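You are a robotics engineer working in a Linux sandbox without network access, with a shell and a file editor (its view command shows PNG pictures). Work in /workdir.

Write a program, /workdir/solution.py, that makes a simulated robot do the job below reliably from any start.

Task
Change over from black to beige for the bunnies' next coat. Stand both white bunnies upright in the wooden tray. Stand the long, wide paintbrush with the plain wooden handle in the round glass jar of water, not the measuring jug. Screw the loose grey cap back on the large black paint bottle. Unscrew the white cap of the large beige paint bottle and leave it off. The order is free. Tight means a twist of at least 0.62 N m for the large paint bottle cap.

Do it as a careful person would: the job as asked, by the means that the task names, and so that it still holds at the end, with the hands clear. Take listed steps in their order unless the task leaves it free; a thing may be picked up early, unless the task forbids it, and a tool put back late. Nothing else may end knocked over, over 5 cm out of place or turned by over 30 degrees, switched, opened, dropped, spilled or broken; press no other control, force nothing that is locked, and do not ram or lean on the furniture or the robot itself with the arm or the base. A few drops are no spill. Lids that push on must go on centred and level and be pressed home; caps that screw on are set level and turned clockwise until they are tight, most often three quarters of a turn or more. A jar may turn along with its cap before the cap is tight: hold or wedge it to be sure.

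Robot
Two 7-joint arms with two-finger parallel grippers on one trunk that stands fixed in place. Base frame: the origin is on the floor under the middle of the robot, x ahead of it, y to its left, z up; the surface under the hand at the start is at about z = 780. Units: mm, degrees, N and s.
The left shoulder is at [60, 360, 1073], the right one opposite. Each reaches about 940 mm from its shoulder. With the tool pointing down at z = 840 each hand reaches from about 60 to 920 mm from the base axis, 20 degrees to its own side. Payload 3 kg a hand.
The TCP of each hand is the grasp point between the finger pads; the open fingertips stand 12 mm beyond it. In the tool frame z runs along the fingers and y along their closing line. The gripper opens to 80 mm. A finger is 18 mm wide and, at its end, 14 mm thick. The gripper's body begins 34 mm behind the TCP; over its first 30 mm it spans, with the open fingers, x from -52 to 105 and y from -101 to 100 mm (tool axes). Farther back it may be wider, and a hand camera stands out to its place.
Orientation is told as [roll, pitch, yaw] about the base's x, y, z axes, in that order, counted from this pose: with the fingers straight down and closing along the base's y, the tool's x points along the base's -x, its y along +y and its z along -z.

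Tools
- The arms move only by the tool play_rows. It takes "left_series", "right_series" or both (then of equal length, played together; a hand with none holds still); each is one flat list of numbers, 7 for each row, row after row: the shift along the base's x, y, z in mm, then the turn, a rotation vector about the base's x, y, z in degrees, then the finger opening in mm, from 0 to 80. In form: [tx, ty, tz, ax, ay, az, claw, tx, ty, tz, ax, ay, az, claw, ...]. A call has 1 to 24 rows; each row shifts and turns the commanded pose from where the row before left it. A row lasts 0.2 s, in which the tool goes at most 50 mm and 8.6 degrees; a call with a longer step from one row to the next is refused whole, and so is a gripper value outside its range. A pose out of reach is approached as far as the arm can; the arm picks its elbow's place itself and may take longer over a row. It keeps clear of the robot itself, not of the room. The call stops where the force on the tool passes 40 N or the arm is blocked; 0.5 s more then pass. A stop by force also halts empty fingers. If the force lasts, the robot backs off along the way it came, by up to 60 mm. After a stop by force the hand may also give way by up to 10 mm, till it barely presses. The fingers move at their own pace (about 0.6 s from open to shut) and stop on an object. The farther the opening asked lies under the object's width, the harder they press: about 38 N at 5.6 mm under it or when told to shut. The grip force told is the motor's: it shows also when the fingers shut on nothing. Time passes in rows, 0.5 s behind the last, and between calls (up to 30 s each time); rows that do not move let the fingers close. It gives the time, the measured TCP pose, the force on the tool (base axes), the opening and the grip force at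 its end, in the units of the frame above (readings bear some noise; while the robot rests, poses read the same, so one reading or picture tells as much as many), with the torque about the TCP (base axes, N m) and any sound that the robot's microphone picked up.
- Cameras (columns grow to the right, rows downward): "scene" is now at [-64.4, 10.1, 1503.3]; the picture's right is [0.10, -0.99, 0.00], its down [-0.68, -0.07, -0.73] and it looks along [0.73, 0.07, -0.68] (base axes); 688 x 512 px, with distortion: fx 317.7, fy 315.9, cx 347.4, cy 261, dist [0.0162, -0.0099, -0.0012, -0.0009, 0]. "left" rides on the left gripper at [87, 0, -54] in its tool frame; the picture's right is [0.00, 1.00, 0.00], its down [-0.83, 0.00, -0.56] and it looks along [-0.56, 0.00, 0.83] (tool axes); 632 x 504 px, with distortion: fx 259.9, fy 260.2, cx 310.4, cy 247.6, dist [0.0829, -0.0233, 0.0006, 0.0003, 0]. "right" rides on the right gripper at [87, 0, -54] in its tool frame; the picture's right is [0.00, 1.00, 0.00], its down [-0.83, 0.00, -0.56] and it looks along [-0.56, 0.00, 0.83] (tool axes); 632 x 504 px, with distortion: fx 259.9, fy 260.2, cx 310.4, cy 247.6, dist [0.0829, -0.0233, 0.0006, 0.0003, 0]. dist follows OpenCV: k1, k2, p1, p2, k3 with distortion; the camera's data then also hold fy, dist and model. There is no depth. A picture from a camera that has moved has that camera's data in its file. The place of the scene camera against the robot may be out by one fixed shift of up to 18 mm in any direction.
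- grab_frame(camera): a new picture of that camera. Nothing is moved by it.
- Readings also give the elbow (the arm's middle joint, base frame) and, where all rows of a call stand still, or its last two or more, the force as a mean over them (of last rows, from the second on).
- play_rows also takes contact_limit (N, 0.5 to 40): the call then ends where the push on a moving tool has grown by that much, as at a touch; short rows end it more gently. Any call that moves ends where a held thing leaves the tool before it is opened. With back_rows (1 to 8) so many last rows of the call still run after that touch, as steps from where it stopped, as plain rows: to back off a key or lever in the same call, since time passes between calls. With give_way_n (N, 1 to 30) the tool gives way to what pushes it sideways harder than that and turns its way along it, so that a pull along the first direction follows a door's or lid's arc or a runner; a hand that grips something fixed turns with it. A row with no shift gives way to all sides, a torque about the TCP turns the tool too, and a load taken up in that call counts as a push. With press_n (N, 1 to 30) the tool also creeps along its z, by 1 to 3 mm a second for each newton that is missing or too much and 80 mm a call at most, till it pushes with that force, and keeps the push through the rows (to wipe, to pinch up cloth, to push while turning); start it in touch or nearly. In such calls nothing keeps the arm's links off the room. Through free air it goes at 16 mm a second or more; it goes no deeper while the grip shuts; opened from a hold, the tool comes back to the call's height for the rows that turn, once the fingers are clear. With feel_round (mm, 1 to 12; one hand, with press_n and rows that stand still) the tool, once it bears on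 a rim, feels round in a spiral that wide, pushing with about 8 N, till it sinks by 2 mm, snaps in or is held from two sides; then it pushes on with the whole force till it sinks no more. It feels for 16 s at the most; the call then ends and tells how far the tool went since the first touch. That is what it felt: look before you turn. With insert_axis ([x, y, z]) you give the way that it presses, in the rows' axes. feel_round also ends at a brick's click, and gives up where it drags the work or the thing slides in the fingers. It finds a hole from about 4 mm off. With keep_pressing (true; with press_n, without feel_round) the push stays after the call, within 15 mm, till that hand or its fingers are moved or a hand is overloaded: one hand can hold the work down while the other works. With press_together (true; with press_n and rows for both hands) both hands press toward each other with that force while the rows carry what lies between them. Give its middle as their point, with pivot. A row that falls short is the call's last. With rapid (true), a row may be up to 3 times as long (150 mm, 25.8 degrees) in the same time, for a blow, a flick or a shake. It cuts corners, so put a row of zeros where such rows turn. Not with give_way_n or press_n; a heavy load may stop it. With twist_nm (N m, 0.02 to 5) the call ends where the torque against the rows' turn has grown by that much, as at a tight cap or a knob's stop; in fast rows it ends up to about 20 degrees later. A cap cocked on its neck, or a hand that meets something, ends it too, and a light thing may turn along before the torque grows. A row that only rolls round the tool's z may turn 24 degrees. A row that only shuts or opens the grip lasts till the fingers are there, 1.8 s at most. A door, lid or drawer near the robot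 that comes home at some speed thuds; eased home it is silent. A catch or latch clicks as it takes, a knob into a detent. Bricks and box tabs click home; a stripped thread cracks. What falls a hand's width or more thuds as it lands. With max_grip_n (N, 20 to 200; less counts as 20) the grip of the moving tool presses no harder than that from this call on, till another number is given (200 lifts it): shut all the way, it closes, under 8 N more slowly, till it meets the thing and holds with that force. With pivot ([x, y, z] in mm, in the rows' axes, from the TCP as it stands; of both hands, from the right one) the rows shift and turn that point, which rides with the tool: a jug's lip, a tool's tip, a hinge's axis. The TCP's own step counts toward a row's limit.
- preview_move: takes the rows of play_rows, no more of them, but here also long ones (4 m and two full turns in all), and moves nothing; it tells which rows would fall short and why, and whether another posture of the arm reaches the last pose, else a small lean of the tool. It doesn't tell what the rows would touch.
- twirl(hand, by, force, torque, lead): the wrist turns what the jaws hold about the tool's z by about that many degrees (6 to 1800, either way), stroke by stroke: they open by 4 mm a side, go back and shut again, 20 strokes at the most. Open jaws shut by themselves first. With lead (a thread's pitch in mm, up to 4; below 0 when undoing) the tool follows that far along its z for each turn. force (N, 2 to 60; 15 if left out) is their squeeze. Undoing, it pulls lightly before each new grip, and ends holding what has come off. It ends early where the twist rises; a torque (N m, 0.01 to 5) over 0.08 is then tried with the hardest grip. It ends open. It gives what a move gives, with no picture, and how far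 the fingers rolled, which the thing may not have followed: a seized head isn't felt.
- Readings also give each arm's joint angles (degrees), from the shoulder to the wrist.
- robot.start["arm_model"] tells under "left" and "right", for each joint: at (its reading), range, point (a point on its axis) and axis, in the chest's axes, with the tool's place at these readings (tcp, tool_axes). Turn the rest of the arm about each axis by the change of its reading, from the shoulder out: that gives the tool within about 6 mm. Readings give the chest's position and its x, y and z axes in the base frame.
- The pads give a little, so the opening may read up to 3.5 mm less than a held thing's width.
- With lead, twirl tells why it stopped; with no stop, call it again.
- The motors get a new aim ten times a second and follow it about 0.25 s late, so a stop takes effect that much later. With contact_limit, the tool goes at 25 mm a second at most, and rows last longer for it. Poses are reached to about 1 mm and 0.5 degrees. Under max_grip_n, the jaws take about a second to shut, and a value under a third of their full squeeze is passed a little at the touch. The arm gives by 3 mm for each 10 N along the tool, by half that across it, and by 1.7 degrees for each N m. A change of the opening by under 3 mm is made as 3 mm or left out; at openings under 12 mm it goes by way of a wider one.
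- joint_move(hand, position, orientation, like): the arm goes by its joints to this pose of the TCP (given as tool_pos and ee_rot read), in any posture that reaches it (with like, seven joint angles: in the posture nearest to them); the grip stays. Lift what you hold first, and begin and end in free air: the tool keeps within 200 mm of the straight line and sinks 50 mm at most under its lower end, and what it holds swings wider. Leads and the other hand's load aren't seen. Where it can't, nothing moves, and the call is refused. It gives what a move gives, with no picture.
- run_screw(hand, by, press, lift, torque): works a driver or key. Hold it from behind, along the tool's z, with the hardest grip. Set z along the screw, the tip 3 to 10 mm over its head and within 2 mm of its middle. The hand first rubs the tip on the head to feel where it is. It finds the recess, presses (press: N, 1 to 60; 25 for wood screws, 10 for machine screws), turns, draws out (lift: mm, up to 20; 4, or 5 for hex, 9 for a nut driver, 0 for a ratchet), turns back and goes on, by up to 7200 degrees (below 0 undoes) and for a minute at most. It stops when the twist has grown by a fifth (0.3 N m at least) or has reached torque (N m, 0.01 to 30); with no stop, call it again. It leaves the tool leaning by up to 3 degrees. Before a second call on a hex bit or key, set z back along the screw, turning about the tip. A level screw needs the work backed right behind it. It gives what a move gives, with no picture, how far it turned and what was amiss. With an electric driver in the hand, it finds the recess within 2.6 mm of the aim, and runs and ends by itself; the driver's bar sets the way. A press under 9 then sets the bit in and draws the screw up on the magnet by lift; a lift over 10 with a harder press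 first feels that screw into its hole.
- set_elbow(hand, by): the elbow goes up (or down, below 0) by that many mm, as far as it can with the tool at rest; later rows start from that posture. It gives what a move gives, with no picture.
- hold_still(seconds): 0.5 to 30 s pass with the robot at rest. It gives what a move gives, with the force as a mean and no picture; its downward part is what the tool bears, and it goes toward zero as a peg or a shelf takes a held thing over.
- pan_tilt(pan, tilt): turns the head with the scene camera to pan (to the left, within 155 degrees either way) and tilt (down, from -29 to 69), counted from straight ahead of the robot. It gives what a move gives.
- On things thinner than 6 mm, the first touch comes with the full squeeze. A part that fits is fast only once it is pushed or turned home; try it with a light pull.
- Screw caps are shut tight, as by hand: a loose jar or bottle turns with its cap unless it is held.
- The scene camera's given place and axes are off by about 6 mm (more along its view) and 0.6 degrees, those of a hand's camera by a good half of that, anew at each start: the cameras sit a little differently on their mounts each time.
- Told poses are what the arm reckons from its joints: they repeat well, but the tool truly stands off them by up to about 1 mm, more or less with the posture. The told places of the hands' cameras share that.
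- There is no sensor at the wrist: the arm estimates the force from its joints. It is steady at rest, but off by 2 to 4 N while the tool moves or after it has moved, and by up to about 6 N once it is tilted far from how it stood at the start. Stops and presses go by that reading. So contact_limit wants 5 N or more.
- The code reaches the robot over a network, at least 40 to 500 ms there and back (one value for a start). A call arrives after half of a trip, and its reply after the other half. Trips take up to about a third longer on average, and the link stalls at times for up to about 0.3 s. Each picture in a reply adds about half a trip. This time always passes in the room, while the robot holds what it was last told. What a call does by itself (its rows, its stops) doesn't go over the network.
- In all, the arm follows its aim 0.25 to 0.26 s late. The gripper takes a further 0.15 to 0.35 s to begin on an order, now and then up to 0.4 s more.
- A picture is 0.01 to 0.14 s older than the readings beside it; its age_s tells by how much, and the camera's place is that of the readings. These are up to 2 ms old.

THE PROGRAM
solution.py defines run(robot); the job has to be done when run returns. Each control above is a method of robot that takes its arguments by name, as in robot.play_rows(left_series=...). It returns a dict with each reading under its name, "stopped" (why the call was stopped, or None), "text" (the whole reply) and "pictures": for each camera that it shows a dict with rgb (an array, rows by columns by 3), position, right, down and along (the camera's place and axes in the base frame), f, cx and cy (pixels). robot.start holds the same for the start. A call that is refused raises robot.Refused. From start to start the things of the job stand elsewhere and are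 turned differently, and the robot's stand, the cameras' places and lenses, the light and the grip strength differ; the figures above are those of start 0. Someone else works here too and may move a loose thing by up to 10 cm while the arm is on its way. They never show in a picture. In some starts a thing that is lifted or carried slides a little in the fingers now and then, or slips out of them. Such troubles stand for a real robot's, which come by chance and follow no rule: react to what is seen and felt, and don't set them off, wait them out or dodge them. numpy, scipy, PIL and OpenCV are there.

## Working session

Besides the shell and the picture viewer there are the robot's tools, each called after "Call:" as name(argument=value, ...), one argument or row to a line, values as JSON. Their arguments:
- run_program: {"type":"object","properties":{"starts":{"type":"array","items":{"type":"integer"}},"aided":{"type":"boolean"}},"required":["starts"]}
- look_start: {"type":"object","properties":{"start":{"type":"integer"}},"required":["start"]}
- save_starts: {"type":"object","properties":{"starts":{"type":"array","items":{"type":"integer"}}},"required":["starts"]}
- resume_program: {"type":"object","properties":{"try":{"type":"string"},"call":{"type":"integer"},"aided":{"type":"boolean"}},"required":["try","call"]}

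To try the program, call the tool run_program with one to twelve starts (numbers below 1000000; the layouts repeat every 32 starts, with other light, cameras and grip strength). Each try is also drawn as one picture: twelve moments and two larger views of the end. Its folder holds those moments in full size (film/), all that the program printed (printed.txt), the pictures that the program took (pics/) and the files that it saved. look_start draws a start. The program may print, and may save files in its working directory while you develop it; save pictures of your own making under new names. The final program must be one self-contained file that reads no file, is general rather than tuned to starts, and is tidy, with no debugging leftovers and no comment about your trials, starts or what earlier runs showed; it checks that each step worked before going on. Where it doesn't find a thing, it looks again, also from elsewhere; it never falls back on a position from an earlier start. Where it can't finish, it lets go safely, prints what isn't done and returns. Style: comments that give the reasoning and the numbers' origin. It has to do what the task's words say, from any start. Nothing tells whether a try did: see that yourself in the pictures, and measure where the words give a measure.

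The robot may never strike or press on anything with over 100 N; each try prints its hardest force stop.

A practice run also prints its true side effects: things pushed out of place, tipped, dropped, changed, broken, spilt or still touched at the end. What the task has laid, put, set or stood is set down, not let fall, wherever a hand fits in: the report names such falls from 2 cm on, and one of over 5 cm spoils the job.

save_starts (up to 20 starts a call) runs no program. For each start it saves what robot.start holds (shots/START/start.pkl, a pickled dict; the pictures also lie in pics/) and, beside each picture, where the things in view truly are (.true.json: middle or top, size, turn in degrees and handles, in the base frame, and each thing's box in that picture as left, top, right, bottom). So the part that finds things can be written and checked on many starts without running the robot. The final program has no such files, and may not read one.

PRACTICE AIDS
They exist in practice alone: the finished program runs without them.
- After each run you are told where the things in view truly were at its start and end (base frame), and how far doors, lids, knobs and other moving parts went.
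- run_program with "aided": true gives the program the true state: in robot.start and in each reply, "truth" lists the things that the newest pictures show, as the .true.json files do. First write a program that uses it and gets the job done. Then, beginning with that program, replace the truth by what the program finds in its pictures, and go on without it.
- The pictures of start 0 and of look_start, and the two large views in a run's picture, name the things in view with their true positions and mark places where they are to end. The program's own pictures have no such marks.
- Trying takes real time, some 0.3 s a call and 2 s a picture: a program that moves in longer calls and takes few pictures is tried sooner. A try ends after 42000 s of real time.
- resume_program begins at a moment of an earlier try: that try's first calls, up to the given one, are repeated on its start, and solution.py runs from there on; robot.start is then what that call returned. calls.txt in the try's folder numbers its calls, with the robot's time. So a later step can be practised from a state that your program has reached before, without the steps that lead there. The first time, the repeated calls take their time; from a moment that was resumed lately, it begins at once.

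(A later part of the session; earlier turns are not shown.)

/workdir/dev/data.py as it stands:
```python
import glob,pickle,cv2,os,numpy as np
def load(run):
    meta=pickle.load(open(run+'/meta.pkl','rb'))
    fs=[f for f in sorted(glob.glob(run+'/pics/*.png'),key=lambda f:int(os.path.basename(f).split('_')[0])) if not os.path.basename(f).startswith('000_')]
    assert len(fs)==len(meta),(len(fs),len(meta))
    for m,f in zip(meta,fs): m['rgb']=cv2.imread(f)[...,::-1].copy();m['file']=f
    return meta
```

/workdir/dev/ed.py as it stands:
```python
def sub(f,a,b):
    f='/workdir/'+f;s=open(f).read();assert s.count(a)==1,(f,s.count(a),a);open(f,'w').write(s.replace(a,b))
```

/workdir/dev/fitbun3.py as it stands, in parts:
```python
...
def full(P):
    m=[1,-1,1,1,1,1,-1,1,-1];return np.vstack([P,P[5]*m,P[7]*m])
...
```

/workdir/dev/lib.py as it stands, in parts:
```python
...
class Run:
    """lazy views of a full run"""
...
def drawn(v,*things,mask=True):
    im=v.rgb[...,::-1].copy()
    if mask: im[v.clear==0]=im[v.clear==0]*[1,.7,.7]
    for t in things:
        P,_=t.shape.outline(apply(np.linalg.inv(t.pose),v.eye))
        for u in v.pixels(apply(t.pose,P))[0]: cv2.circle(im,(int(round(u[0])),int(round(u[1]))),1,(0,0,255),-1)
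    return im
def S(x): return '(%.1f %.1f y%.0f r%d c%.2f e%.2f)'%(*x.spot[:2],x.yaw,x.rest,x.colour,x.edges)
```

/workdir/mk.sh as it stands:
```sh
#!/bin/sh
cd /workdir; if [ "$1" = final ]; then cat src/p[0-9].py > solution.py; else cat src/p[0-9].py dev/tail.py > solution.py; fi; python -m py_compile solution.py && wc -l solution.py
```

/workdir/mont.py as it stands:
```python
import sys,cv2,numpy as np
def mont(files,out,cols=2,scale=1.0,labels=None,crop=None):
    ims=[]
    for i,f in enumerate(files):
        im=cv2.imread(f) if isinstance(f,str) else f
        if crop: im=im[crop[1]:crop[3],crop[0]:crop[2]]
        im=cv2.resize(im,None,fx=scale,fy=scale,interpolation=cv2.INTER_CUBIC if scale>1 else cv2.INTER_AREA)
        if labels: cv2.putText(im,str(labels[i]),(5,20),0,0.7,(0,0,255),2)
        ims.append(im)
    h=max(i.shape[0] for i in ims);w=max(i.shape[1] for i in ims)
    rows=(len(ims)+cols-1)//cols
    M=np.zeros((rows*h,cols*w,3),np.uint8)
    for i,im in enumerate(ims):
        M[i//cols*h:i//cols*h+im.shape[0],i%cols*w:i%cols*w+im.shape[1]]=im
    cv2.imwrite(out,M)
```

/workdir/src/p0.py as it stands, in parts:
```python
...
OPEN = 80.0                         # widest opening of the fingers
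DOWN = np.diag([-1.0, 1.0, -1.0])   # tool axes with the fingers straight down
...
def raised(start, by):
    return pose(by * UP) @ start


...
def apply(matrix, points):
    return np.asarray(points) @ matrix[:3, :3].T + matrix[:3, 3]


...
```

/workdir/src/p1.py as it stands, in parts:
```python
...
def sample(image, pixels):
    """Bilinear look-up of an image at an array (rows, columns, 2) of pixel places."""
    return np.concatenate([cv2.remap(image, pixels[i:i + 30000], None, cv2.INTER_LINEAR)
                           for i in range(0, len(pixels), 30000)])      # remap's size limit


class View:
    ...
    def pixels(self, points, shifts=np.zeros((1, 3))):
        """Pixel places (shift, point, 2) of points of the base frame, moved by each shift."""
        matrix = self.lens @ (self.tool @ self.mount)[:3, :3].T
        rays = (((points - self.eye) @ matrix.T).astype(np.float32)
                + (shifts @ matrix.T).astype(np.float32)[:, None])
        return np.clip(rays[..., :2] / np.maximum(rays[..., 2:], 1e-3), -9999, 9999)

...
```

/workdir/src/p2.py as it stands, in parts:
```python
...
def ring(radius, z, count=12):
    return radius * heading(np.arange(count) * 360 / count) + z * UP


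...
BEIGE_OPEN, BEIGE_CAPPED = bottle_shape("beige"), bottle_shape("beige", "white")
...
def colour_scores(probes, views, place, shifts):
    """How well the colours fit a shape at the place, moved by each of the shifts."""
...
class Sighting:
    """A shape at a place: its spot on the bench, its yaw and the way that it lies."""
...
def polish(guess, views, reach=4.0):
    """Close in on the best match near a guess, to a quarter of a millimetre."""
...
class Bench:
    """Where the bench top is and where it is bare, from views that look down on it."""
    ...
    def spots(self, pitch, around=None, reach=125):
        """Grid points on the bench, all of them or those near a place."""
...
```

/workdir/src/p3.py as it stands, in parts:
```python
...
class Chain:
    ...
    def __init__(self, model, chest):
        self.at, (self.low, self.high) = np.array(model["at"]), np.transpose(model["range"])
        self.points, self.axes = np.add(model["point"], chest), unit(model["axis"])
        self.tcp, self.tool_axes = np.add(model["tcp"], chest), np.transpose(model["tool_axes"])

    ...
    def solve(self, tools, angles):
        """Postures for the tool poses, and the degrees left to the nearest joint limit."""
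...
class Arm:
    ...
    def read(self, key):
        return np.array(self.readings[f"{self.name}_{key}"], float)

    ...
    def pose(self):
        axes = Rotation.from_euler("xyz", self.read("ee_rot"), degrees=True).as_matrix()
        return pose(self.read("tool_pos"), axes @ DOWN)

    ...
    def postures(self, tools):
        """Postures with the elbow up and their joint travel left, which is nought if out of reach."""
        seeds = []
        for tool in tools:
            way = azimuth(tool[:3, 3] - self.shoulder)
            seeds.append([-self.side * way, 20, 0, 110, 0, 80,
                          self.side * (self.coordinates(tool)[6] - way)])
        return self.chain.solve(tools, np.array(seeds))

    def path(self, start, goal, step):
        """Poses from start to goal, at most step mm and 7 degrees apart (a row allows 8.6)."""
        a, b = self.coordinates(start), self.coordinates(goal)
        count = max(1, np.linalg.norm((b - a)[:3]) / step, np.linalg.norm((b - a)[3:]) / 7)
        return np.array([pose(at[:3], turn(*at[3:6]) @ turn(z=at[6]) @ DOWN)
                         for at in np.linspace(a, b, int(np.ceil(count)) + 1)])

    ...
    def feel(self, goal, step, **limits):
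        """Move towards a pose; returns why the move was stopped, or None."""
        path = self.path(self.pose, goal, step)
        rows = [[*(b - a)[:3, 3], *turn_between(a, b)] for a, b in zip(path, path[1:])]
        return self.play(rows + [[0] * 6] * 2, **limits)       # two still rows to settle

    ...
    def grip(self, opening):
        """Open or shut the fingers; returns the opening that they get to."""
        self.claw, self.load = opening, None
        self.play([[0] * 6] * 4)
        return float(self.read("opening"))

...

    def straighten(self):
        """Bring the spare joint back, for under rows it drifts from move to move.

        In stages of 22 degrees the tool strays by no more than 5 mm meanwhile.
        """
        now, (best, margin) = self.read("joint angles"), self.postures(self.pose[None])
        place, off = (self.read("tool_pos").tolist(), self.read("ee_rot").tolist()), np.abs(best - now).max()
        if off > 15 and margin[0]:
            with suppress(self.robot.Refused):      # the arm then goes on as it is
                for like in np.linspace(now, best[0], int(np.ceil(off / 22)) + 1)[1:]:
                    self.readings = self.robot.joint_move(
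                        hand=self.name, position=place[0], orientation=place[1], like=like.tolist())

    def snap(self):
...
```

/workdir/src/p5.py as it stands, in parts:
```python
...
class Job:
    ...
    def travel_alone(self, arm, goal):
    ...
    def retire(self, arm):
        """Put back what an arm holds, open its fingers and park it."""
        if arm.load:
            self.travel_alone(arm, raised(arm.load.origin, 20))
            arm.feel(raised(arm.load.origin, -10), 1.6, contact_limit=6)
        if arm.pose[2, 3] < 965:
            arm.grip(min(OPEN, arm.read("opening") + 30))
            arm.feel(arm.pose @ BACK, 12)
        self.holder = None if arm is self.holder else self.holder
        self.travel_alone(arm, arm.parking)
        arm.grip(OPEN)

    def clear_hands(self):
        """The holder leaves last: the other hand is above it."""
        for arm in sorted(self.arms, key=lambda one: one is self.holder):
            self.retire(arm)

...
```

View /workdir/runs/014_start2/film/11_135s.png

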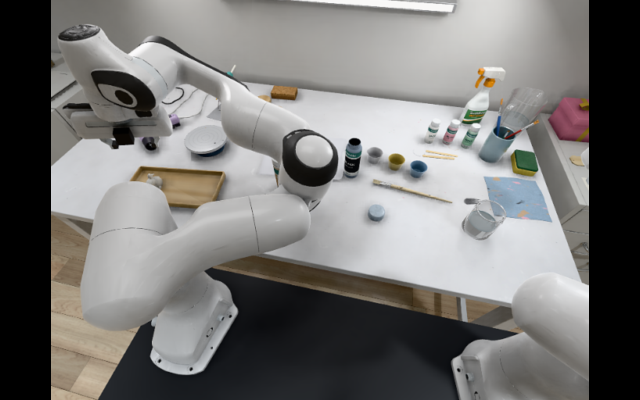

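```bash
cd /workdir && python - <<'EOF'
import sys;sys.path.insert(0,'dev')
from ed import sub
sub('src/p3.py','''        return self.chain.solve(tools, np.array(seeds))
''','''        angles, margins = self.chain.solve(tools, np.array(seeds))
        # The last joint turns 164 degrees either way from -45; more would take a swung elbow.
        return angles, np.clip(164 - np.abs(np.array(seeds)[:, 6] + 45), 0, margins)
''')
sub('src/p3.py','''        self.points, self.axes = np.add''','''        self.low[2], self.high[2] = -60, 60     # keeps the elbow up and away from the other arm
        self.points, self.axes = np.add''')
sub('src/p3.py','''        now, (best, margin) = self.read("joint angles"), self.postures(self.pose[None])
        place, off = (self.read("tool_pos").tolist(), self.read("ee_rot").tolist()), np.abs(best - now).max()
        if off > 15 and margin[0]:
            with suppress(self.robot.Refused):      # the arm then goes on as it is
                for like in np.linspace(now, best[0], int(np.ceil(off / 22)) + 1)[1:]:
                    self.readings = self.robot.joint_move(
                        hand=self.name, position=place[0], orientation=place[1], like=like.tolist())
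''','''        tool, now = self.pose, self.read("joint angles")
        best, margin = self.postures(tool[None])
        off = np.abs(best - now).max()
        if off > 15 and margin[0]:
            with suppress(self.robot.Refused):      # the arm then goes on as it is
                for like in np.linspace(now, best[0], int(np.ceil(off / 22)) + 1)[1:]:
                    self.swing(tool, like)
''')
sub('src/p3.py','''    def straighten(self):''','''    def swing(self, goal, like):
        """Go to a pose by the joints, in the posture nearest to the given one."""
        angles = Rotation.from_matrix(goal[:3, :3] @ DOWN).as_euler("xyz", degrees=True)
        self.readings = self.robot.joint_move(hand=self.name, position=goal[:3, 3].tolist(),
                                              orientation=angles.tolist(), like=like.tolist())

    def straighten(self):''')
sub('src/p5.py','''        self.travel_alone(arm, arm.parking)
        arm.grip(OPEN)
''','''        try:
            self.travel_alone(arm, arm.parking)
        except Trouble:     # a joint is at its limit; high up there is room to swing the arm round
            arm.feel(raised(arm.pose, 1100 - arm.pose[2, 3]), 20)
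            arm.swing(raised(arm.parking, 40), arm.postures(arm.parking[None])[0][0])
        arm.grip(OPEN)
''')
EOF
./mk.sh; timeout 570 python dev/plan.py
```

```text
1508 solution.py
0 T b0 -12 l | b1 -11 l | black 75 l g24 m37 | beige -75 r g24 m30 | br -30 reach 245 | relay -18 2s
1 T b0 -4 l | b1 -8 l | black 75 l g24 m37 | beige -67 r g24 m30 | br -7 reach 165 1s
2 T b0 0 l | b1 -5 l | black 75 l g24 m43 | beige 82 l g24 m33 | br -7 reach 165 1s
3 - b0 -7 l | b1 -7 l | black 75 l g24 m37 | beige 82 l g24 m36 | br -7 reach 165 2s
4 T b0 -2 l | b1 -1 l | black 75 l g24 m35 | beige 82 l g24 m39 | br -13 reach 245 1s
[670.05 131.03 798.   -29.3   40.52   0.    35.87] [ 671.91  127.32  804.75    2.79   37.07   -0.   -186.37] [ -1.54 -14.92   0.  ] [675.  125.  784.4]
5 T b0 -9 l | b1 -8 l | black 82 l g24 m37 | beige 60 l g24 m27 | br -7 reach 165 7s
6 T b0 -5 l | b1 -3 l | black 75 l g24 m40 | beige -82 r g24 m43 | br -21 reach 135 1s
7 T b0 -4 l | b1 -4 l | black 67 l g12 m44 | beige 82 l g12 m42 | br -7 reach 165 1s
8 - b0 -16 l | b1 -4 l | black 75 l g24 m38 | beige -52 r g9 m26 | br -7 reach 165 1s
9 T b0 -4 l | b1 -9 l | black 75 l g24 m40 | beige 82 l g24 m41 | br -7 reach 165 1s
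10 T b0 -7 l | b1 -11 l | black 75 l g24 m37 | beige -82 r g24 m38 | br -7 reach 165 2s
11 - b0 0 l | b1 -6 l | black 75 l g24 m38 | beige 82 l g24 m42 | br -10 reach 225 1s
12 - b0 -7 l | b1 -8 l | black 75 l g24 m35 | beige 67 l g24 m29 | br -7 reach 165 2s
13 T b0 -4 l | b1 -10 l | black 67 l g24 m41 | beige 82 l g24 m43 | br -7 reach 165 1s
14 T b0 -14 l | b1 -5 l | black 75 l g24 m39 | beige -82 r g24 m39 | br -7 reach 165 2s
15 - b0 -4 l | b1 -0 l | black 75 l g24 m39 | beige -82 r g9 m47 | br -7 reach 165 1s
16 - b0 -2 l | b1 -8 l | black 75 l g24 m42 | beige -82 r g24 m28 | br -7 reach 165 1s
17 - b0 -16 l | b1 -1 l | black 75 l g24 m36 | beige 82 l g24 m37 | br -7 reach 165 2s
18 - b0 -7 l | b1 -8 l | black 75 l g24 m35 | beige -67 r g24 m29 | br -7 reach 165 3s
19 T b0 -3 l | b1 -5 l | black 75 l g24 m39 | beige 82 l g24 m43 | br -7 reach 165 1s
20 - b0 -0 l | b1 -0 l | black 75 l g24 m39 | beige 82 l g24 m39 | br -7 reach 165 1s
21 T b0 -3 l | b1 -13 l | black 67 l g24 m43 | beige -112 r g24 m28 | br -7 reach 165 1s
22 T b0 -3 l | b1 -4 l | black 75 l g24 m42 | beige -82 r g24 m35 | br -27 reach 135 | relay -18 1s
23 - b0 -8 l | b1 -7 l | black 75 l g24 m37 | beige 82 l g24 m35 | br -7 reach 165 2s
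24 T b0 0 l | b1 -4 l | black 75 l g24 m30 | beige -82 r g12 m33 | br -7 reach 165 1s
25 - b0 -3 l | b1 -1 l | black 75 l g24 m36 | beige 82 l g24 m42 | br -27 reach 135 | relay -18 1s
26 - b0 -4 l | b1 -9 l | black 75 l g24 m41 | beige -60 r g24 m12 | br -7 reach 165 1s
27 T b0 -1 l | b1 -2 l | black 75 l g24 m30 | beige -82 r g24 m44 | br -7 reach 165 1s
28 - b0 -7 l | b1 -8 l | black 75 l g24 m39 | beige -82 r g24 m35 | br -7 reach 165 2s
29 - b0 -7 l | b1 -7 l | black 75 l g24 m37 | beige 82 l g24 m29 | br -7 reach 165 2s
30 T b0 -9 l | b1 -5 l | black 52 l g24 m32 | beige 82 l g24 m46 | br -10 reach 225 1s
31 T b0 -1 l | b1 -7 l | black 75 l g24 m41 | beige -82 r g24 m41 | br -8 reach 155 1s
```

Call:
run_program(
  starts=[2],
  aided=true,
)

```text
start 2: the program ran to its end; ended at 983 s after 450 calls; force stops 0; side effects: none; picture: runs/015_start2/film.png
truly, at the start (base frame, mm): bunny figurine middle [568.0, 249.0, 810.0], turned -151.0 degrees; wooden tray top [385.0, 612.0, 785.0], turned -83.0 degrees; bunny figurine middle [621.0, 352.0, 810.0], turned 143.0 degrees; wide flat paintbrush middle [535.0, -156.0, 785.0], turned 82.0 degrees; rinse jar middle [430.0, -345.0, 828.0], turned 29.0 degrees; large paint bottle middle [577.0, 52.0, 851.0], turned -112.0 degrees; large paint bottle middle [459.0, 253.0, 851.0], turned 132.0 degrees; large paint bottle cap middle [459.0, 253.0, 919.0], turned 132.0 degrees; large paint bottle cap middle [420.0, -50.0, 792.0], turned -90.0 degrees; paint cup middle [645.0, -95.0, 798.0], turned -90.0 degrees; paint cup middle [663.0, -18.0, 798.0], turned -90.0 degrees; paint cup middle [625.0, -170.0, 798.0], turned -90.0 degrees
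truly, at the end (base frame, mm): bunny figurine middle [393.0, 551.0, 815.0], turned -97.0 degrees; wooden tray top [385.0, 612.0, 785.0], turned -83.0 degrees; bunny figurine middle [374.0, 669.0, 815.0], turned -174.0 degrees; wide flat paintbrush middle [392.0, -346.0, 892.0], turned -1.0 degrees; rinse jar middle [430.0, -345.0, 828.0], turned 29.0 degrees; large paint bottle middle [579.0, 52.0, 851.0], turned -113.0 degrees; large paint bottle middle [461.0, 253.0, 851.0], turned 133.0 degrees; wooden tray middle [385.0, 612.0, 791.0], turned -83.0 degrees; banding wheel plate middle [600.0, 595.0, 820.0], turned to 0.0 degrees (shut 0.0, open 360.0); banding wheel middle [600.0, 595.0, 797.0], turned -90.0 degrees; cleaning rag middle [583.0, -487.0, 781.0], its own corners [[491.0, -408.0, 781.0], [503.0, -575.0, 781.0], [670.0, -564.0, 783.0], [658.0, -397.0, 781.0]], 100% lying open; fine paintbrush middle [753.0, -429.0, 862.0], turned 153.0 degrees; lower palette sheet middle [628.0, 242.0, 780.0], its own corners [[504.0, 377.0, 783.0], [520.0, 112.0, 781.0], [744.0, 113.0, 780.0], [734.0, 393.0, 786.0]], 100% lying open; upper palette sheet middle [631.0, 235.0, 781.0], its own corners [[503.0, 371.0, 783.0], [537.0, 88.0, 786.0], [750.0, 99.0, 785.0], [732.0, 391.0, 787.0]], 100% lying open; small flat paintbrush middle [772.0, -449.0, 866.0], turned -98.0 degrees; sponge middle [740.0, -535.0, 796.0]
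truly, parts that move: banding wheel plate turns from 0 (shut) to 360 (open) degrees: 0 at the start, 0 to 0 on the way, 0 at the end; craft dryer switch slides from 0 (shut) to 12 (open) mm: 0 at the start, 0 to 0 on the way, 0 at the end
While standing the bunnies in the tray: the load did not touch down where it should.
While screwing the grey cap onto the black bottle: the right hand did not get to its goal: it fell short.
DEV CAP
time 983 cpu 58 pictures 96
```

```bash
cd /workdir; grep -v "find " runs/015_start2/log.txt | grep -v " at .* 9[79][03] 0 -0 0" | sed -n '10,260p' | cut -c1-190
```

```text
  54.4 inspect tray TRAY(382 613 780 y97 r0 c0.77 e0.95) err -3.2 0.8
  68.3 inspect first bunny BUNNY(622 353 780 y149 r0 c0.70 e0.62) err 1.2 1.2
  80.4 inspect second bunny BUNNY(570 250 780 y215 r0 c0.65 e0.61) err 1.5 0.8
  80.4 grasp -7 ('left', '-12 0 29', 'cost 5')
  94.2   at left 640 359 862 -13 8 0 -31 q -5 26 3 114 15 49 -45
  94.2 still first bunny True
 100.4       TRUE bunny figurine 619 352 811 yaw 152.0 tilt 5
 100.4   grip left 25.6 F 42.3 T 0.12
 102.5       TRUE bunny figurine 618 352 834 yaw 152.0 tilt 5
 104.1       TRUE bunny figurine 618 353 877 yaw 152.0 tilt 5
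 108.6       TRUE bunny figurine 373 669 877 yaw -176.0 tilt 5
 111.6       TRUE bunny figurine 373 670 866 yaw -176.0 tilt 5
 111.6   at left 387 673 866 -15 0 0 -0 q -47 10 1 139 14 43 -58
 111.6 still tray True
 114.6       TRUE bunny figurine 372 670 835 yaw -176.0 tilt 5
 118.5       TRUE bunny figurine 372 670 816 yaw -176.0 tilt 5
 118.5    stop left 387.7 673.2 816.2 -14.5 0.3 0.0 -0.3 | stopped in row 16 (left hand): the force on the tool changed by as much as was asked; the commanded pose now lies on the row's line
 118.5 lowered 0.4 0.6 0.5
 120.6       TRUE bunny figurine 374 669 815 yaw -174.0 tilt 0
 130.6   at left 400 500 1060 0 -0 0 0 q -37 -32 14 151 9 61 -30
 132.1 grasp -5 ('left', '-12 0 29', 'cost 2')
 145.1   at left 591 265 862 -9 12 0 35 q 6 22 1 121 13 49 34
 145.1 still second bunny True
 151.2   grip left 25.3 F 42.2 T 0.01
 153.3       TRUE bunny figurine 582 260 815 yaw -160.0 tilt 4
 155.1       TRUE bunny figurine 582 260 872 yaw -159.0 tilt 5
 159.0       TRUE bunny figurine 406 545 871 yaw 136.0 tilt 5
 161.1       TRUE bunny figurine 405 546 846 yaw 136.0 tilt 5
 161.1   at left 400 548 864 8 13 -0 -30 q -12 1 -14 152 -20 37 -39
 161.1 still tray True
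 164.0       TRUE bunny figurine 406 545 816 yaw 136.0 tilt 5
 165.3    stop left 400.3 547.9 834.7 7.6 13.1 -0.0 -30.4 | stopped in row 3 (left hand): the force on the tool changed by as much as was asked; the commanded pose now lies on the row's line
 165.3 TROUBLE the load did not touch down where it should
 174.4       TRUE bunny figurine 582 261 811 yaw -159.0 tilt 5
 174.4   at left 579 257 829 -9 12 0 35 q 7 24 2 123 13 44 33
 175.8    stop left 579.2 257.2 829.3 -8.5 12.1 0.0 34.8 | stopped in row 3 (left hand): the force on the tool changed by as much as was asked; the commanded pose now lies on the row's line,
 177.6       TRUE bunny figurine 582 262 810 yaw -160.0 tilt 0
 184.0   at left 400 500 1060 0 -0 0 0 q -22 -32 -1 151 -0 60 -22
 188.6   at right 400 -500 1060 0 -0 0 0 q -27 -32 5 151 3 60 -25
 235.8 inspect tray TRAY(386 613 780 y98 r0 c0.72 e0.96) err 0.5 1.0
 246.7 inspect first bunny BUNNY(374 669 785 y192 r0 c0.66 e0.89) err 0.2 0.2
 262.4 inspect second bunny BUNNY(583 263 780 y206 r0 c0.67 e0.62) err 1.2 1.0
 262.4 grasp -5 ('left', '-12 0 29', 'cost 2')
 273.1   at left 607 275 862 -7 13 0 26 q 7 24 -0 116 11 53 26
 273.1 still second bunny True
 279.0   grip left 25.5 F 42.2 T -0.04
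 281.1       TRUE bunny figurine 582 262 835 yaw -161.0 tilt 0
 282.9       TRUE bunny figurine 582 262 891 yaw -161.0 tilt 0
 287.0       TRUE bunny figurine 393 552 891 yaw -97.0 tilt 0
 291.9       TRUE bunny figurine 393 552 865 yaw -97.0 tilt 0
 291.9   at left 394 566 864 -15 0 0 90 q -27 2 -7 151 21 38 37
 291.9 still tray True
 294.9       TRUE bunny figurine 393 551 835 yaw -97.0 tilt 0
 298.6       TRUE bunny figurine 393 551 815 yaw -97.0 tilt 0
 298.6    stop left 393.8 565.5 813.1 -15.2 -0.0 0.0 89.8 | stopped in row 15 (left hand): the force on the tool changed by as much as was asked; the commanded pose now lies on the row's lin
 298.6 lowered 0.1 -0.4 -0.6
 312.4   at left 400 500 1060 0 -0 0 0 q -14 -32 -8 151 -5 60 -18
 323.7 inspect black bottle BLACK_OPEN(578 53 780 y0 r0 c0.89 e1.75) err 1.5 0.8
 328.1   at left 400 500 1060 0 -0 0 0 q -22 -31 -0 151 0 60 -23
 345.6 inspect grey cap GREY_CAP(420 -51 780 y0 r0 c0.76 e0.83) err 0.2 -0.8
 350.2   at right 400 -500 1060 0 -0 0 0 q -23 -32 0 151 0 60 -23
 363.5   at left 593 108 892 -68 18 0 -105 q 6 33 2 111 72 77 -144
 363.5 still black bottle True
 369.3   grip left 47.4 F 41.4 T 0.09
 373.4   at right 578 53 1000 0 -0 0 39 q 38 24 1 97 -1 60 0
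 379.7   at right 578 53 1000 0 -0 0 111 q 28 24 12 97 -6 60 -68
 379.7 held BLACK_OPEN(579 51 780 y0 r0 c0.75 e1.18) err 1.0 -0.8 75.0 q 9 35 5 112 75 72 -144 ik -1 36 16 112 71 67 -143
 379.7 grasp -3 ('right', '0 0 16', 'cost 0')
 392.1   at right 420 -51 851 0 -0 0 0 q 33 12 7 142 -3 26 43
 392.1 still grey cap True
 398.1   grip right 51.1 F 41.8 T -0.13
 400.1       TRUE large paint bottle cap 420 -51 816 yaw -90.0 tilt 0
 402.9       TRUE large paint bottle cap 420 -50 994 yaw -90.0 tilt 0
 406.1       TRUE large paint bottle cap 578 52 994 yaw -15.0 tilt 0
 409.1       TRUE large paint bottle cap 579 52 947 yaw -14.0 tilt 0
 409.1   at right 579 52 951 0 -0 0 75 q 31 27 9 100 -5 54 -34
 413.5       TRUE large paint bottle cap 578 52 922 yaw -15.0 tilt 0
 413.5    stop right 578.7 52.2 926.0 -0.1 -0.2 0.0 75.1 | stopped in row 18 (right hand): the force on the tool changed by as much as was asked; the commanded pose now lies on the row's lin
 413.5 lowered -0.2 0.6 0.0
 418.6   twist -3 -2.6 T -0.1 other -0.13 F -1.1 1.4 0.0 z 924.7
 420.7   grip right 51.1 F 41.8 T -0.06
 426.2       TRUE large paint bottle cap 580 53 922 yaw -87.0 tilt 0
 426.2   twist -72 -72.0 T -0.2 other -0.24 F -7.2 -2.0 8.8 z 923.9
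 433.1   twist -3 -3.1 T -0.14 other -0.16 F -1.9 0.6 -1.0 z 919.2
 435.2   grip right 51.0 F 42.1 T -0.1
 440.7       TRUE large paint bottle cap 580 53 921 yaw -158.0 tilt 0
 440.7   twist -72 -71.7 T 0.05 other -0.1 F -8.0 -2.6 7.3 z 918.7
 443.5       TRUE large paint bottle 578 51 852 yaw -112.0 tilt 0
 447.7   twist -3 -2.8 T -0.04 other -0.22 F 0.1 1.5 -1.4 z 919.5
 449.6   grip right 51.1 F 42.0 T 0.04
 455.1       TRUE large paint bottle cap 581 53 920 yaw 130.0 tilt 0
 455.1   twist -72 -71.5 T -0.1 other -0.28 F -6.8 0.2 6.4 z 919.1
 457.9       TRUE large paint bottle 578 52 852 yaw -112.0 tilt 0
 457.9       TRUE large paint bottle cap 578 52 920 yaw 130.0 tilt 0
 461.2 TROUBLE the right hand did not get to its goal: it fell short
 470.8   at right 400 -500 1060 0 -0 0 0 q -17 -32 -5 151 -3 61 -19
 483.4   at left 400 500 1060 0 -0 0 0 q -23 -32 0 151 0 60 -23
 525.1   at left 578 72 1000 0 -0 0 -86 q 29 12 0 114 0 54 -57
 530.6   at left 562 62 1000 0 -0 0 -31 q 33 10 -3 116 1 54 -0
 533.6   at left 561 44 1000 0 -0 0 24 q 38 12 -6 114 2 54 56
 533.6 inspect black bottle BLACK_CAPPED(580 52 780 y0 r0 c0.95 e1.31) err 1.8 0.5
 547.2   at left 572 109 892 -69 -9 0 -83 q 20 23 -9 128 98 66 -149
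 547.2 still black bottle True
 553.1   grip left 46.9 F 41.3 T -0.12
 557.2   at right 580 52 1000 0 -0 0 62 q 38 24 0 97 0 60 -23
 563.4   at right 580 52 1000 0 -0 0 134 q 29 24 11 96 -6 60 -92
 563.4 held BLACK_CAPPED(580 52 780 y0 r0 c0.61 e0.83) err 0.5 -0.2 97.5 q 23 28 -6 124 104 63 -150 ik -0 29 19 124 98 54 -152
 572.1   twist -3 -2.8 T -0.07 other 0.07 F 0.6 0.4 -1.9 z 923.7
 574.0   grip right 51.1 F 42.2 T -0.07
 580.0       TRUE large paint bottle cap 579 52 920 yaw 58.0 tilt 0
 580.0   twist -72 -72.2 T 0.08 other 0.01 F -0.7 -0.4 8.1 z 923.1
 586.3   twist -3 -3.1 T 0.1 other 0.03 F -0.4 1.1 -3.2 z 919.2
 588.2   grip right 51.1 F 41.6 T 0.1
 593.5       TRUE large paint bottle cap 579 52 919 yaw -2.0 tilt 0
 593.5    stop right 579.2 52.4 918.6 -0.2 -0.0 0.0 73.0 | stopped in row 22 (right hand): the torque grew by the amount asked; the commanded pose is now the measured one
 593.5   twist -72 -60.5 T -0.21 other 0.07 F -1.1 0.3 -1.3 z 918.6
 594.4   twist -1.5 -0.9 T 0.18 other -0.26 F 0.4 -0.4 -2.0 z 918.6
 595.3   twist -1.5 -0.8 T 0.56 other -0.65 F -0.9 -0.8 -0.9 z 918.6
 596.3   twist -1.5 -1.1 T 0.71 other -0.89 F -1.4 0.1 -1.6 z 918.6
 597.2   twist -1.5 -1.4 T 0.78 other -1.04 F -1.3 -0.8 -1.6 z 918.7
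 598.0   twist -1.5 -1.7 T 0.86 other -1.09 F -0.6 0.2 -1.3 z 918.6
 598.9   twist -1.5 -1.2 T 0.96 other -1.12 F -1.2 -0.2 -2.7 z 918.6
 599.8   twist -1.5 -1.3 T 1.01 other -1.15 F -1.4 0.7 -2.2 z 918.6
 609.3   at right 400 -500 1060 0 -0 0 0 q -23 -31 0 151 0 60 -23
 623.5   at left 400 500 1060 0 -0 0 0 q -20 -32 -3 151 -2 60 -21
 628.1   at left 458 276 1000 0 -0 0 -69 q 8 -19 4 150 2 49 -59
 631.2   at left 446 262 1000 0 -0 0 -14 q 1 -21 14 152 6 49 -5
 634.2   at left 450 244 1000 0 -0 0 41 q 11 -19 5 150 2 49 56
 634.2 inspect beige bottle BEIGE_CAPPED(460 254 780 y0 r0 c0.60 e1.18) err 0.5 0.8
 655.1   at left 467 310 892 -69 9 0 -97 q 3 19 -20 137 63 87 -159
 655.1 still beige bottle True
 660.9   grip left 46.6 F 41.4 T -0.07
 676.3   at right 460 254 1000 0 -0 0 46 q 55 38 2 74 -1 68 11
 687.5   at right 460 254 1000 0 -0 0 118 q 49 38 11 74 -8 68 -58
 687.5 held BEIGE_CAPPED(460 252 780 y0 r0 c0.68 e0.80) err 0.2 -0.5 82.5 q 6 19 -16 140 70 82 -160 ik -12 18 3 140 67 77 -159
 696.3   twist 3 3.2 T -0.1 other 0.01 F -1.5 0.6 -0.2 z 924.0
 698.2   grip right 51.0 F 42.5 T -0.1
 703.8       TRUE large paint bottle cap 460 253 920 yaw -155.0 tilt 0
 703.8   twist 72 71.8 T -0.17 other 0.0 F -1.5 -0.4 -2.5 z 924.3
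 709.8   twist 3 3.1 T 0.0 other -0.02 F 0.3 0.7 -1.2 z 923.8
 711.7   grip right 51.1 F 42.1 T -0.02
 714.2       TRUE large paint bottle cap 460 253 920 yaw -83.0 tilt 0
 714.2   twist 72 72.0 T -0.1 other -0.19 F -0.2 0.6 -0.5 z 924.4
 720.4   twist 3 3.2 T 0.0 other -0.18 F -0.5 -0.5 -2.2 z 924.2
 722.3   grip right 51.1 F 42.1 T 0.01
 724.8       TRUE large paint bottle cap 460 252 921 yaw -11.0 tilt 0
 724.8   twist 72 72.3 T -0.03 other -0.17 F -0.1 0.4 0.0 z 925.0
 730.7   twist 3 2.8 T 0.12 other -0.19 F -0.8 0.1 -2.6 z 924.3
 732.4   grip right 51.1 F 41.6 T 0.1
 734.9       TRUE large paint bottle cap 460 253 921 yaw 61.0 tilt 0
 734.9   twist 72 72.1 T 0.01 other -0.11 F -1.2 -0.5 -0.5 z 925.0
 741.0   twist 3 3.0 T -0.09 other -0.14 F -1.1 0.3 -2.1 z 924.3
 742.9   grip right 51.1 F 42.7 T -0.08
 745.4       TRUE large paint bottle cap 460 252 922 yaw 133.0 tilt 0
 745.4   twist 72 72.3 T -0.22 other 0.06 F 0.2 0.3 1.2 z 924.7
 751.5   twist 3 3.2 T 0.06 other -0.05 F -1.9 0.9 -2.9 z 924.4
 753.5   grip right 51.1 F 42.0 T 0.06
 756.0       TRUE large paint bottle cap 459 253 922 yaw -155.0 tilt 0
 756.0   twist 72 71.9 T -0.04 other -0.17 F -0.4 0.6 -1.1 z 924.4
 762.2   twist 3 3.2 T -0.16 other -0.17 F -2.1 1.0 -2.1 z 924.1
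 764.1   grip right 51.0 F 42.2 T -0.16
 766.6       TRUE large paint bottle cap 460 253 922 yaw -84.0 tilt 0
 766.6   twist 72 71.9 T -0.11 other -0.13 F -0.3 1.1 -1.4 z 924.2
 772.1       TRUE large paint bottle cap 460 253 953 yaw -84.0 tilt 0
 773.6       TRUE large paint bottle cap 460 253 982 yaw -84.0 tilt 0
 776.4       TRUE large paint bottle cap 449 75 981 yaw -85.0 tilt 0
 784.8       TRUE large paint bottle cap 450 75 798 yaw -85.0 tilt 0
 784.8   at right 450 75 814 0 0 -0 118 q 39 30 9 120 -8 31 -65
 787.0       TRUE large paint bottle cap 450 76 792 yaw -85.0 tilt 0
 787.0    stop right 450.4 75.4 808.0 -0.1 0.3 0.0 118.4 | stopped in row 7 (right hand): the force on the tool changed by as much as was asked; the commanded pose now lies on the row's line
 787.0 lowered 0.7 0.8 13.8
 801.1   at right 400 -500 1060 0 -0 0 0 q -8 -32 -14 151 -8 61 -15
 813.2   at left 400 500 1060 0 -0 0 0 q -24 -32 2 151 1 60 -23
 823.5 inspect jar JAR(430 -345 780 y0 r0 c0.36 e0.98) err -0.2 -0.2
 833.7 inspect brush BRUSH(535 -156 780 y82 r0 c1.08 e0.83) err -0.2 0.2
 833.7 grasp -7 ('right', '-35 0 14', 'cost 0')
 843.4   at right 530 -190 848 0 -0 0 82 q 10 15 9 137 -4 28 -59
 843.4 still brush True
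 849.4   grip right 7.9 F 42.8 T -0.06
 851.5       TRUE wide flat paintbrush 535 -156 810 yaw 82.0 tilt 1
 853.3       TRUE wide flat paintbrush 535 -156 882 yaw 82.0 tilt 1
 856.8       TRUE wide flat paintbrush 465 -345 967 yaw 0.0 tilt 1
 856.8   at right 430 -345 975 0 0 -0 0 q -2 -23 5 158 3 46 0
 856.8 still jar True
 860.3       TRUE wide flat paintbrush 378 -345 1030 yaw 0.0 tilt 64
 860.3   at right 370 -345 1065 0 66 -0 0 q -3 3 4 122 2 121 2
 864.2       TRUE wide flat paintbrush 376 -345 964 yaw 1.0 tilt 65
 872.6       TRUE wide flat paintbrush 402 -345 907 yaw 0.0 tilt 65
 874.5       TRUE wide flat paintbrush 392 -346 892 yaw -1.0 tilt 56
 883.7   at right 400 -500 1060 0 -0 0 0 q -13 -32 -9 151 -5 61 -18
 893.6 inspect tray TRAY(385 613 780 y98 r0 c0.67 e0.93) err 0.2 1.2
 905.9 inspect first bunny BUNNY(374 669 785 y190 r0 c0.67 e0.90) err 0.0 0.2
 918.0 inspect second bunny BUNNY(394 552 785 y268 r0 c0.50 e0.95) err 1.2 0.5
 927.8   at left 578 72 1000 0 -0 0 -86 q 28 12 1 114 0 54 -57
 932.3   at left 562 62 1000 0 -0 0 -31 q 33 10 -2 116 0 54 -0
 935.3   at left 561 44 1000 0 -0 0 24 q 37 12 -5 114 2 54 56
 935.3 inspect black bottle BLACK_CAPPED(580 54 780 y0 r0 c0.96 e1.29) err 1.2 1.5
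 982.9 TROUBLE the beige bottle was not found
```

```bash
cd /workdir && grep "find beige" runs/015_start2/log.txt | cut -c1-220; cat > /tmp/t.py <<'EOF'
import sys;sys.path.insert(0,'/workdir/dev')
from lib import *
R=Run('015_start2')
V=R[84:87]
t=Sighting(BEIGE_OPEN,[461,253,780]);p=polish(t,V);print(S(p))
for m,pts,b,w in BEIGE_OPEN.probes: print(m,w,colour_scores([(m,pts,b,1)],V,p.pose,np.zeros((1,3))))
for v in V: print(sample(v.tints,v.pixels(apply(p.pose,ring(9,143,6))))[0].mean(0))
cv2.imwrite('v/a.png',np.hstack([drawn(v,p) for v in V]))
EOF
python /tmp/t.py
```

```text
  32.6   find beige bottle v0+6 BEIGE_CAPPED(460 254 780 y0 r0 c0.64 e1.22) err 1.0 1.0 BEIGE_OPEN(460 254 780 y0 r0 c0.25 e1.10) err 1.2 1.2
 216.6   find beige bottle v19+6 BEIGE_CAPPED(460 254 780 y0 r0 c0.76 e1.17) err 1.2 0.8 BEIGE_OPEN(460 254 780 y0 r0 c0.37 e1.11) err 1.2 0.8
 510.0   find beige bottle v46+6 BEIGE_CAPPED(465 257 780 y0 r0 c0.53 e0.46) err 6.0 4.0 BEIGE_OPEN(343 570 780 y0 r0 c0.46 e0.36) err -116.0 317.0
 634.2   find beige bottle v58+3 BEIGE_CAPPED(460 254 780 y0 r0 c0.60 e1.18) err 0.5 0.8 BEIGE_OPEN(460 254 780 y0 r0 c0.24 e0.88) err 0.8 0.5
 655.1   find beige bottle v61+1 BEIGE_CAPPED(459 252 780 y0 r0 c0.64 e1.35) err 0.0 -0.5 BEIGE_OPEN(459 252 780 y0 r0 c0.38 e1.42) err -0.2 -1.2
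 947.2   find beige bottle v84+3 BEIGE_OPEN(461 254 780 y0 r0 c0.18 e1.64) err 0.2 0.5 BEIGE_CAPPED(462 254 780 y0 r0 c0.19 e0.84) err 0.5 0.5
 959.2   find beige bottle v87+3 BEIGE_CAPPED(422 499 780 y0 r0 c0.49 e0.06) err -39.5 246.0 BEIGE_OPEN(342 562 780 y0 r0 c0.37 e0.13) err -118.8 308.8
 971.9   find beige bottle v90+3 BEIGE_CAPPED(417 520 780 y0 r0 c0.47 e0.06) err -44.2 266.8 BEIGE_OPEN(338 522 780 y0 r0 c0.34 e0.16) err -123.0 269.0
 982.9   find beige bottle v93+3 BEIGE_CAPPED(434 532 780 y0 r0 c0.53 e0.05) err -26.5 279.0 BEIGE_CAPPED(426 500 780 y0 r0 c0.48 e0.04) err -34.5 247.5
(461.2 253.5 y0 r0 c0.18 e1.64)
beige 0.4 [0.31]
black -0.4 [0.01]
beige -0.5 [0.09]
teal 0.4 [0.27]
beige 0.4 [0.]
[-2.43  0.42 -1.1 ]
[-2.43  0.46 -0.94]
[-2.45  0.42 -1.02]
```

View /workdir/v/a.png

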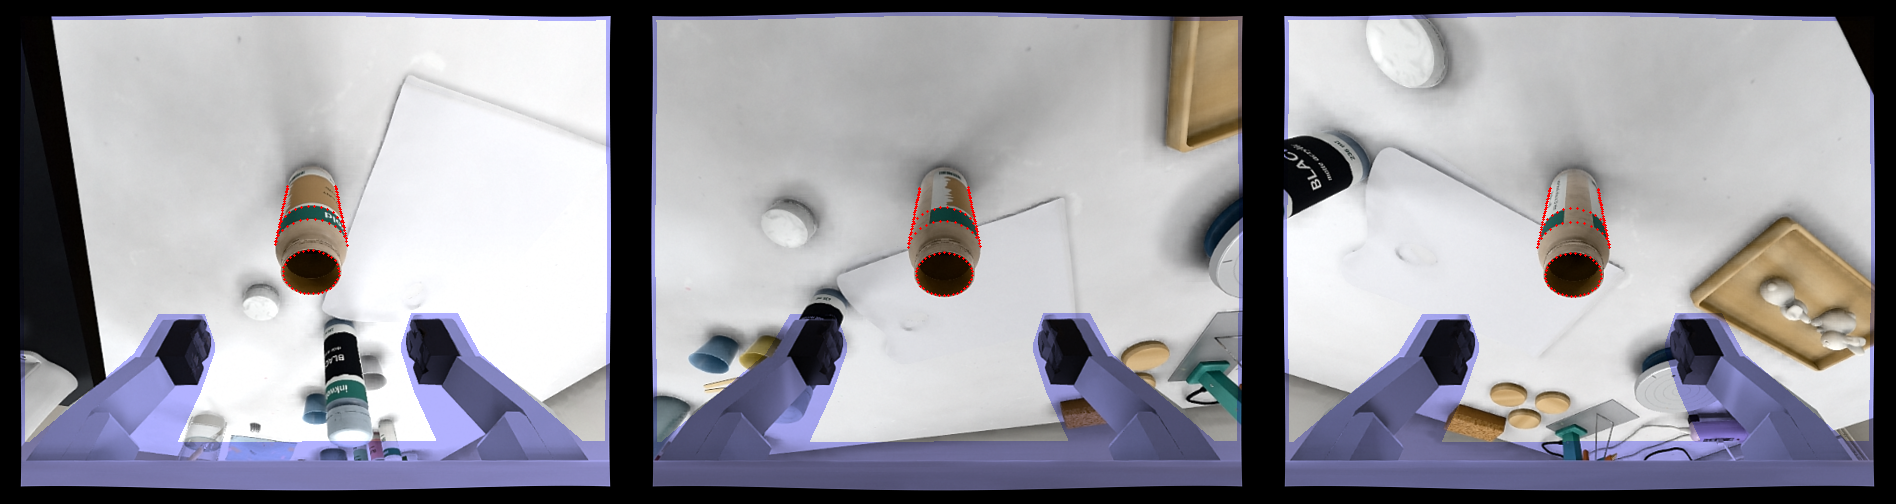

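```bash
cd /workdir && cat > /tmp/t.py <<'EOF'
import sys;sys.path.insert(0,'/workdir/dev')
from lib import *
R=Run('015_start2')
V=R[46:52]
t=Sighting(BEIGE_CAPPED,[459,253,780]);p=polish(t,V);print(S(p))
for m,pts,b,w in BEIGE_CAPPED.probes: print(m,w,colour_scores([(m,pts,b,1)],V,p.pose,np.zeros((1,3))))
B=Bench(V);sp=B.spots(5);sp=np.c_[sp,np.full(len(sp),780)]
sc=colour_scores(BEIGE_CAPPED.probes,V,pose(),sp)
for _ in range(10):
    i=sc.argmax();print(sp[i],sc[i].round(2));sc[np.linalg.norm(sp-sp[i],axis=1)<30]=0
cv2.imwrite('v/a.png',np.vstack([np.hstack([drawn(v,p) for v in V[k:k+3]]) for k in(0,3)]))
EOF
python /tmp/t.py
```

```text
(460.0 254.0 y0 r0 c0.52 e1.09)
beige 0.4 [0.27]
black -0.4 [0.01]
beige -0.5 [0.04]
teal 0.4 [0.28]
white 0.4 [0.81]
[485. 255. 780.] 0.68
[300. 510. 780.] 0.61
[305. 665. 780.] 0.58
[420. 705. 780.] 0.57
[330. 460. 780.] 0.57
[430. 530. 780.] 0.57
[455. 275. 780.] 0.55
[340. 675. 780.] 0.55
[455. 505. 780.] 0.54
[335. 705. 780.] 0.54
```

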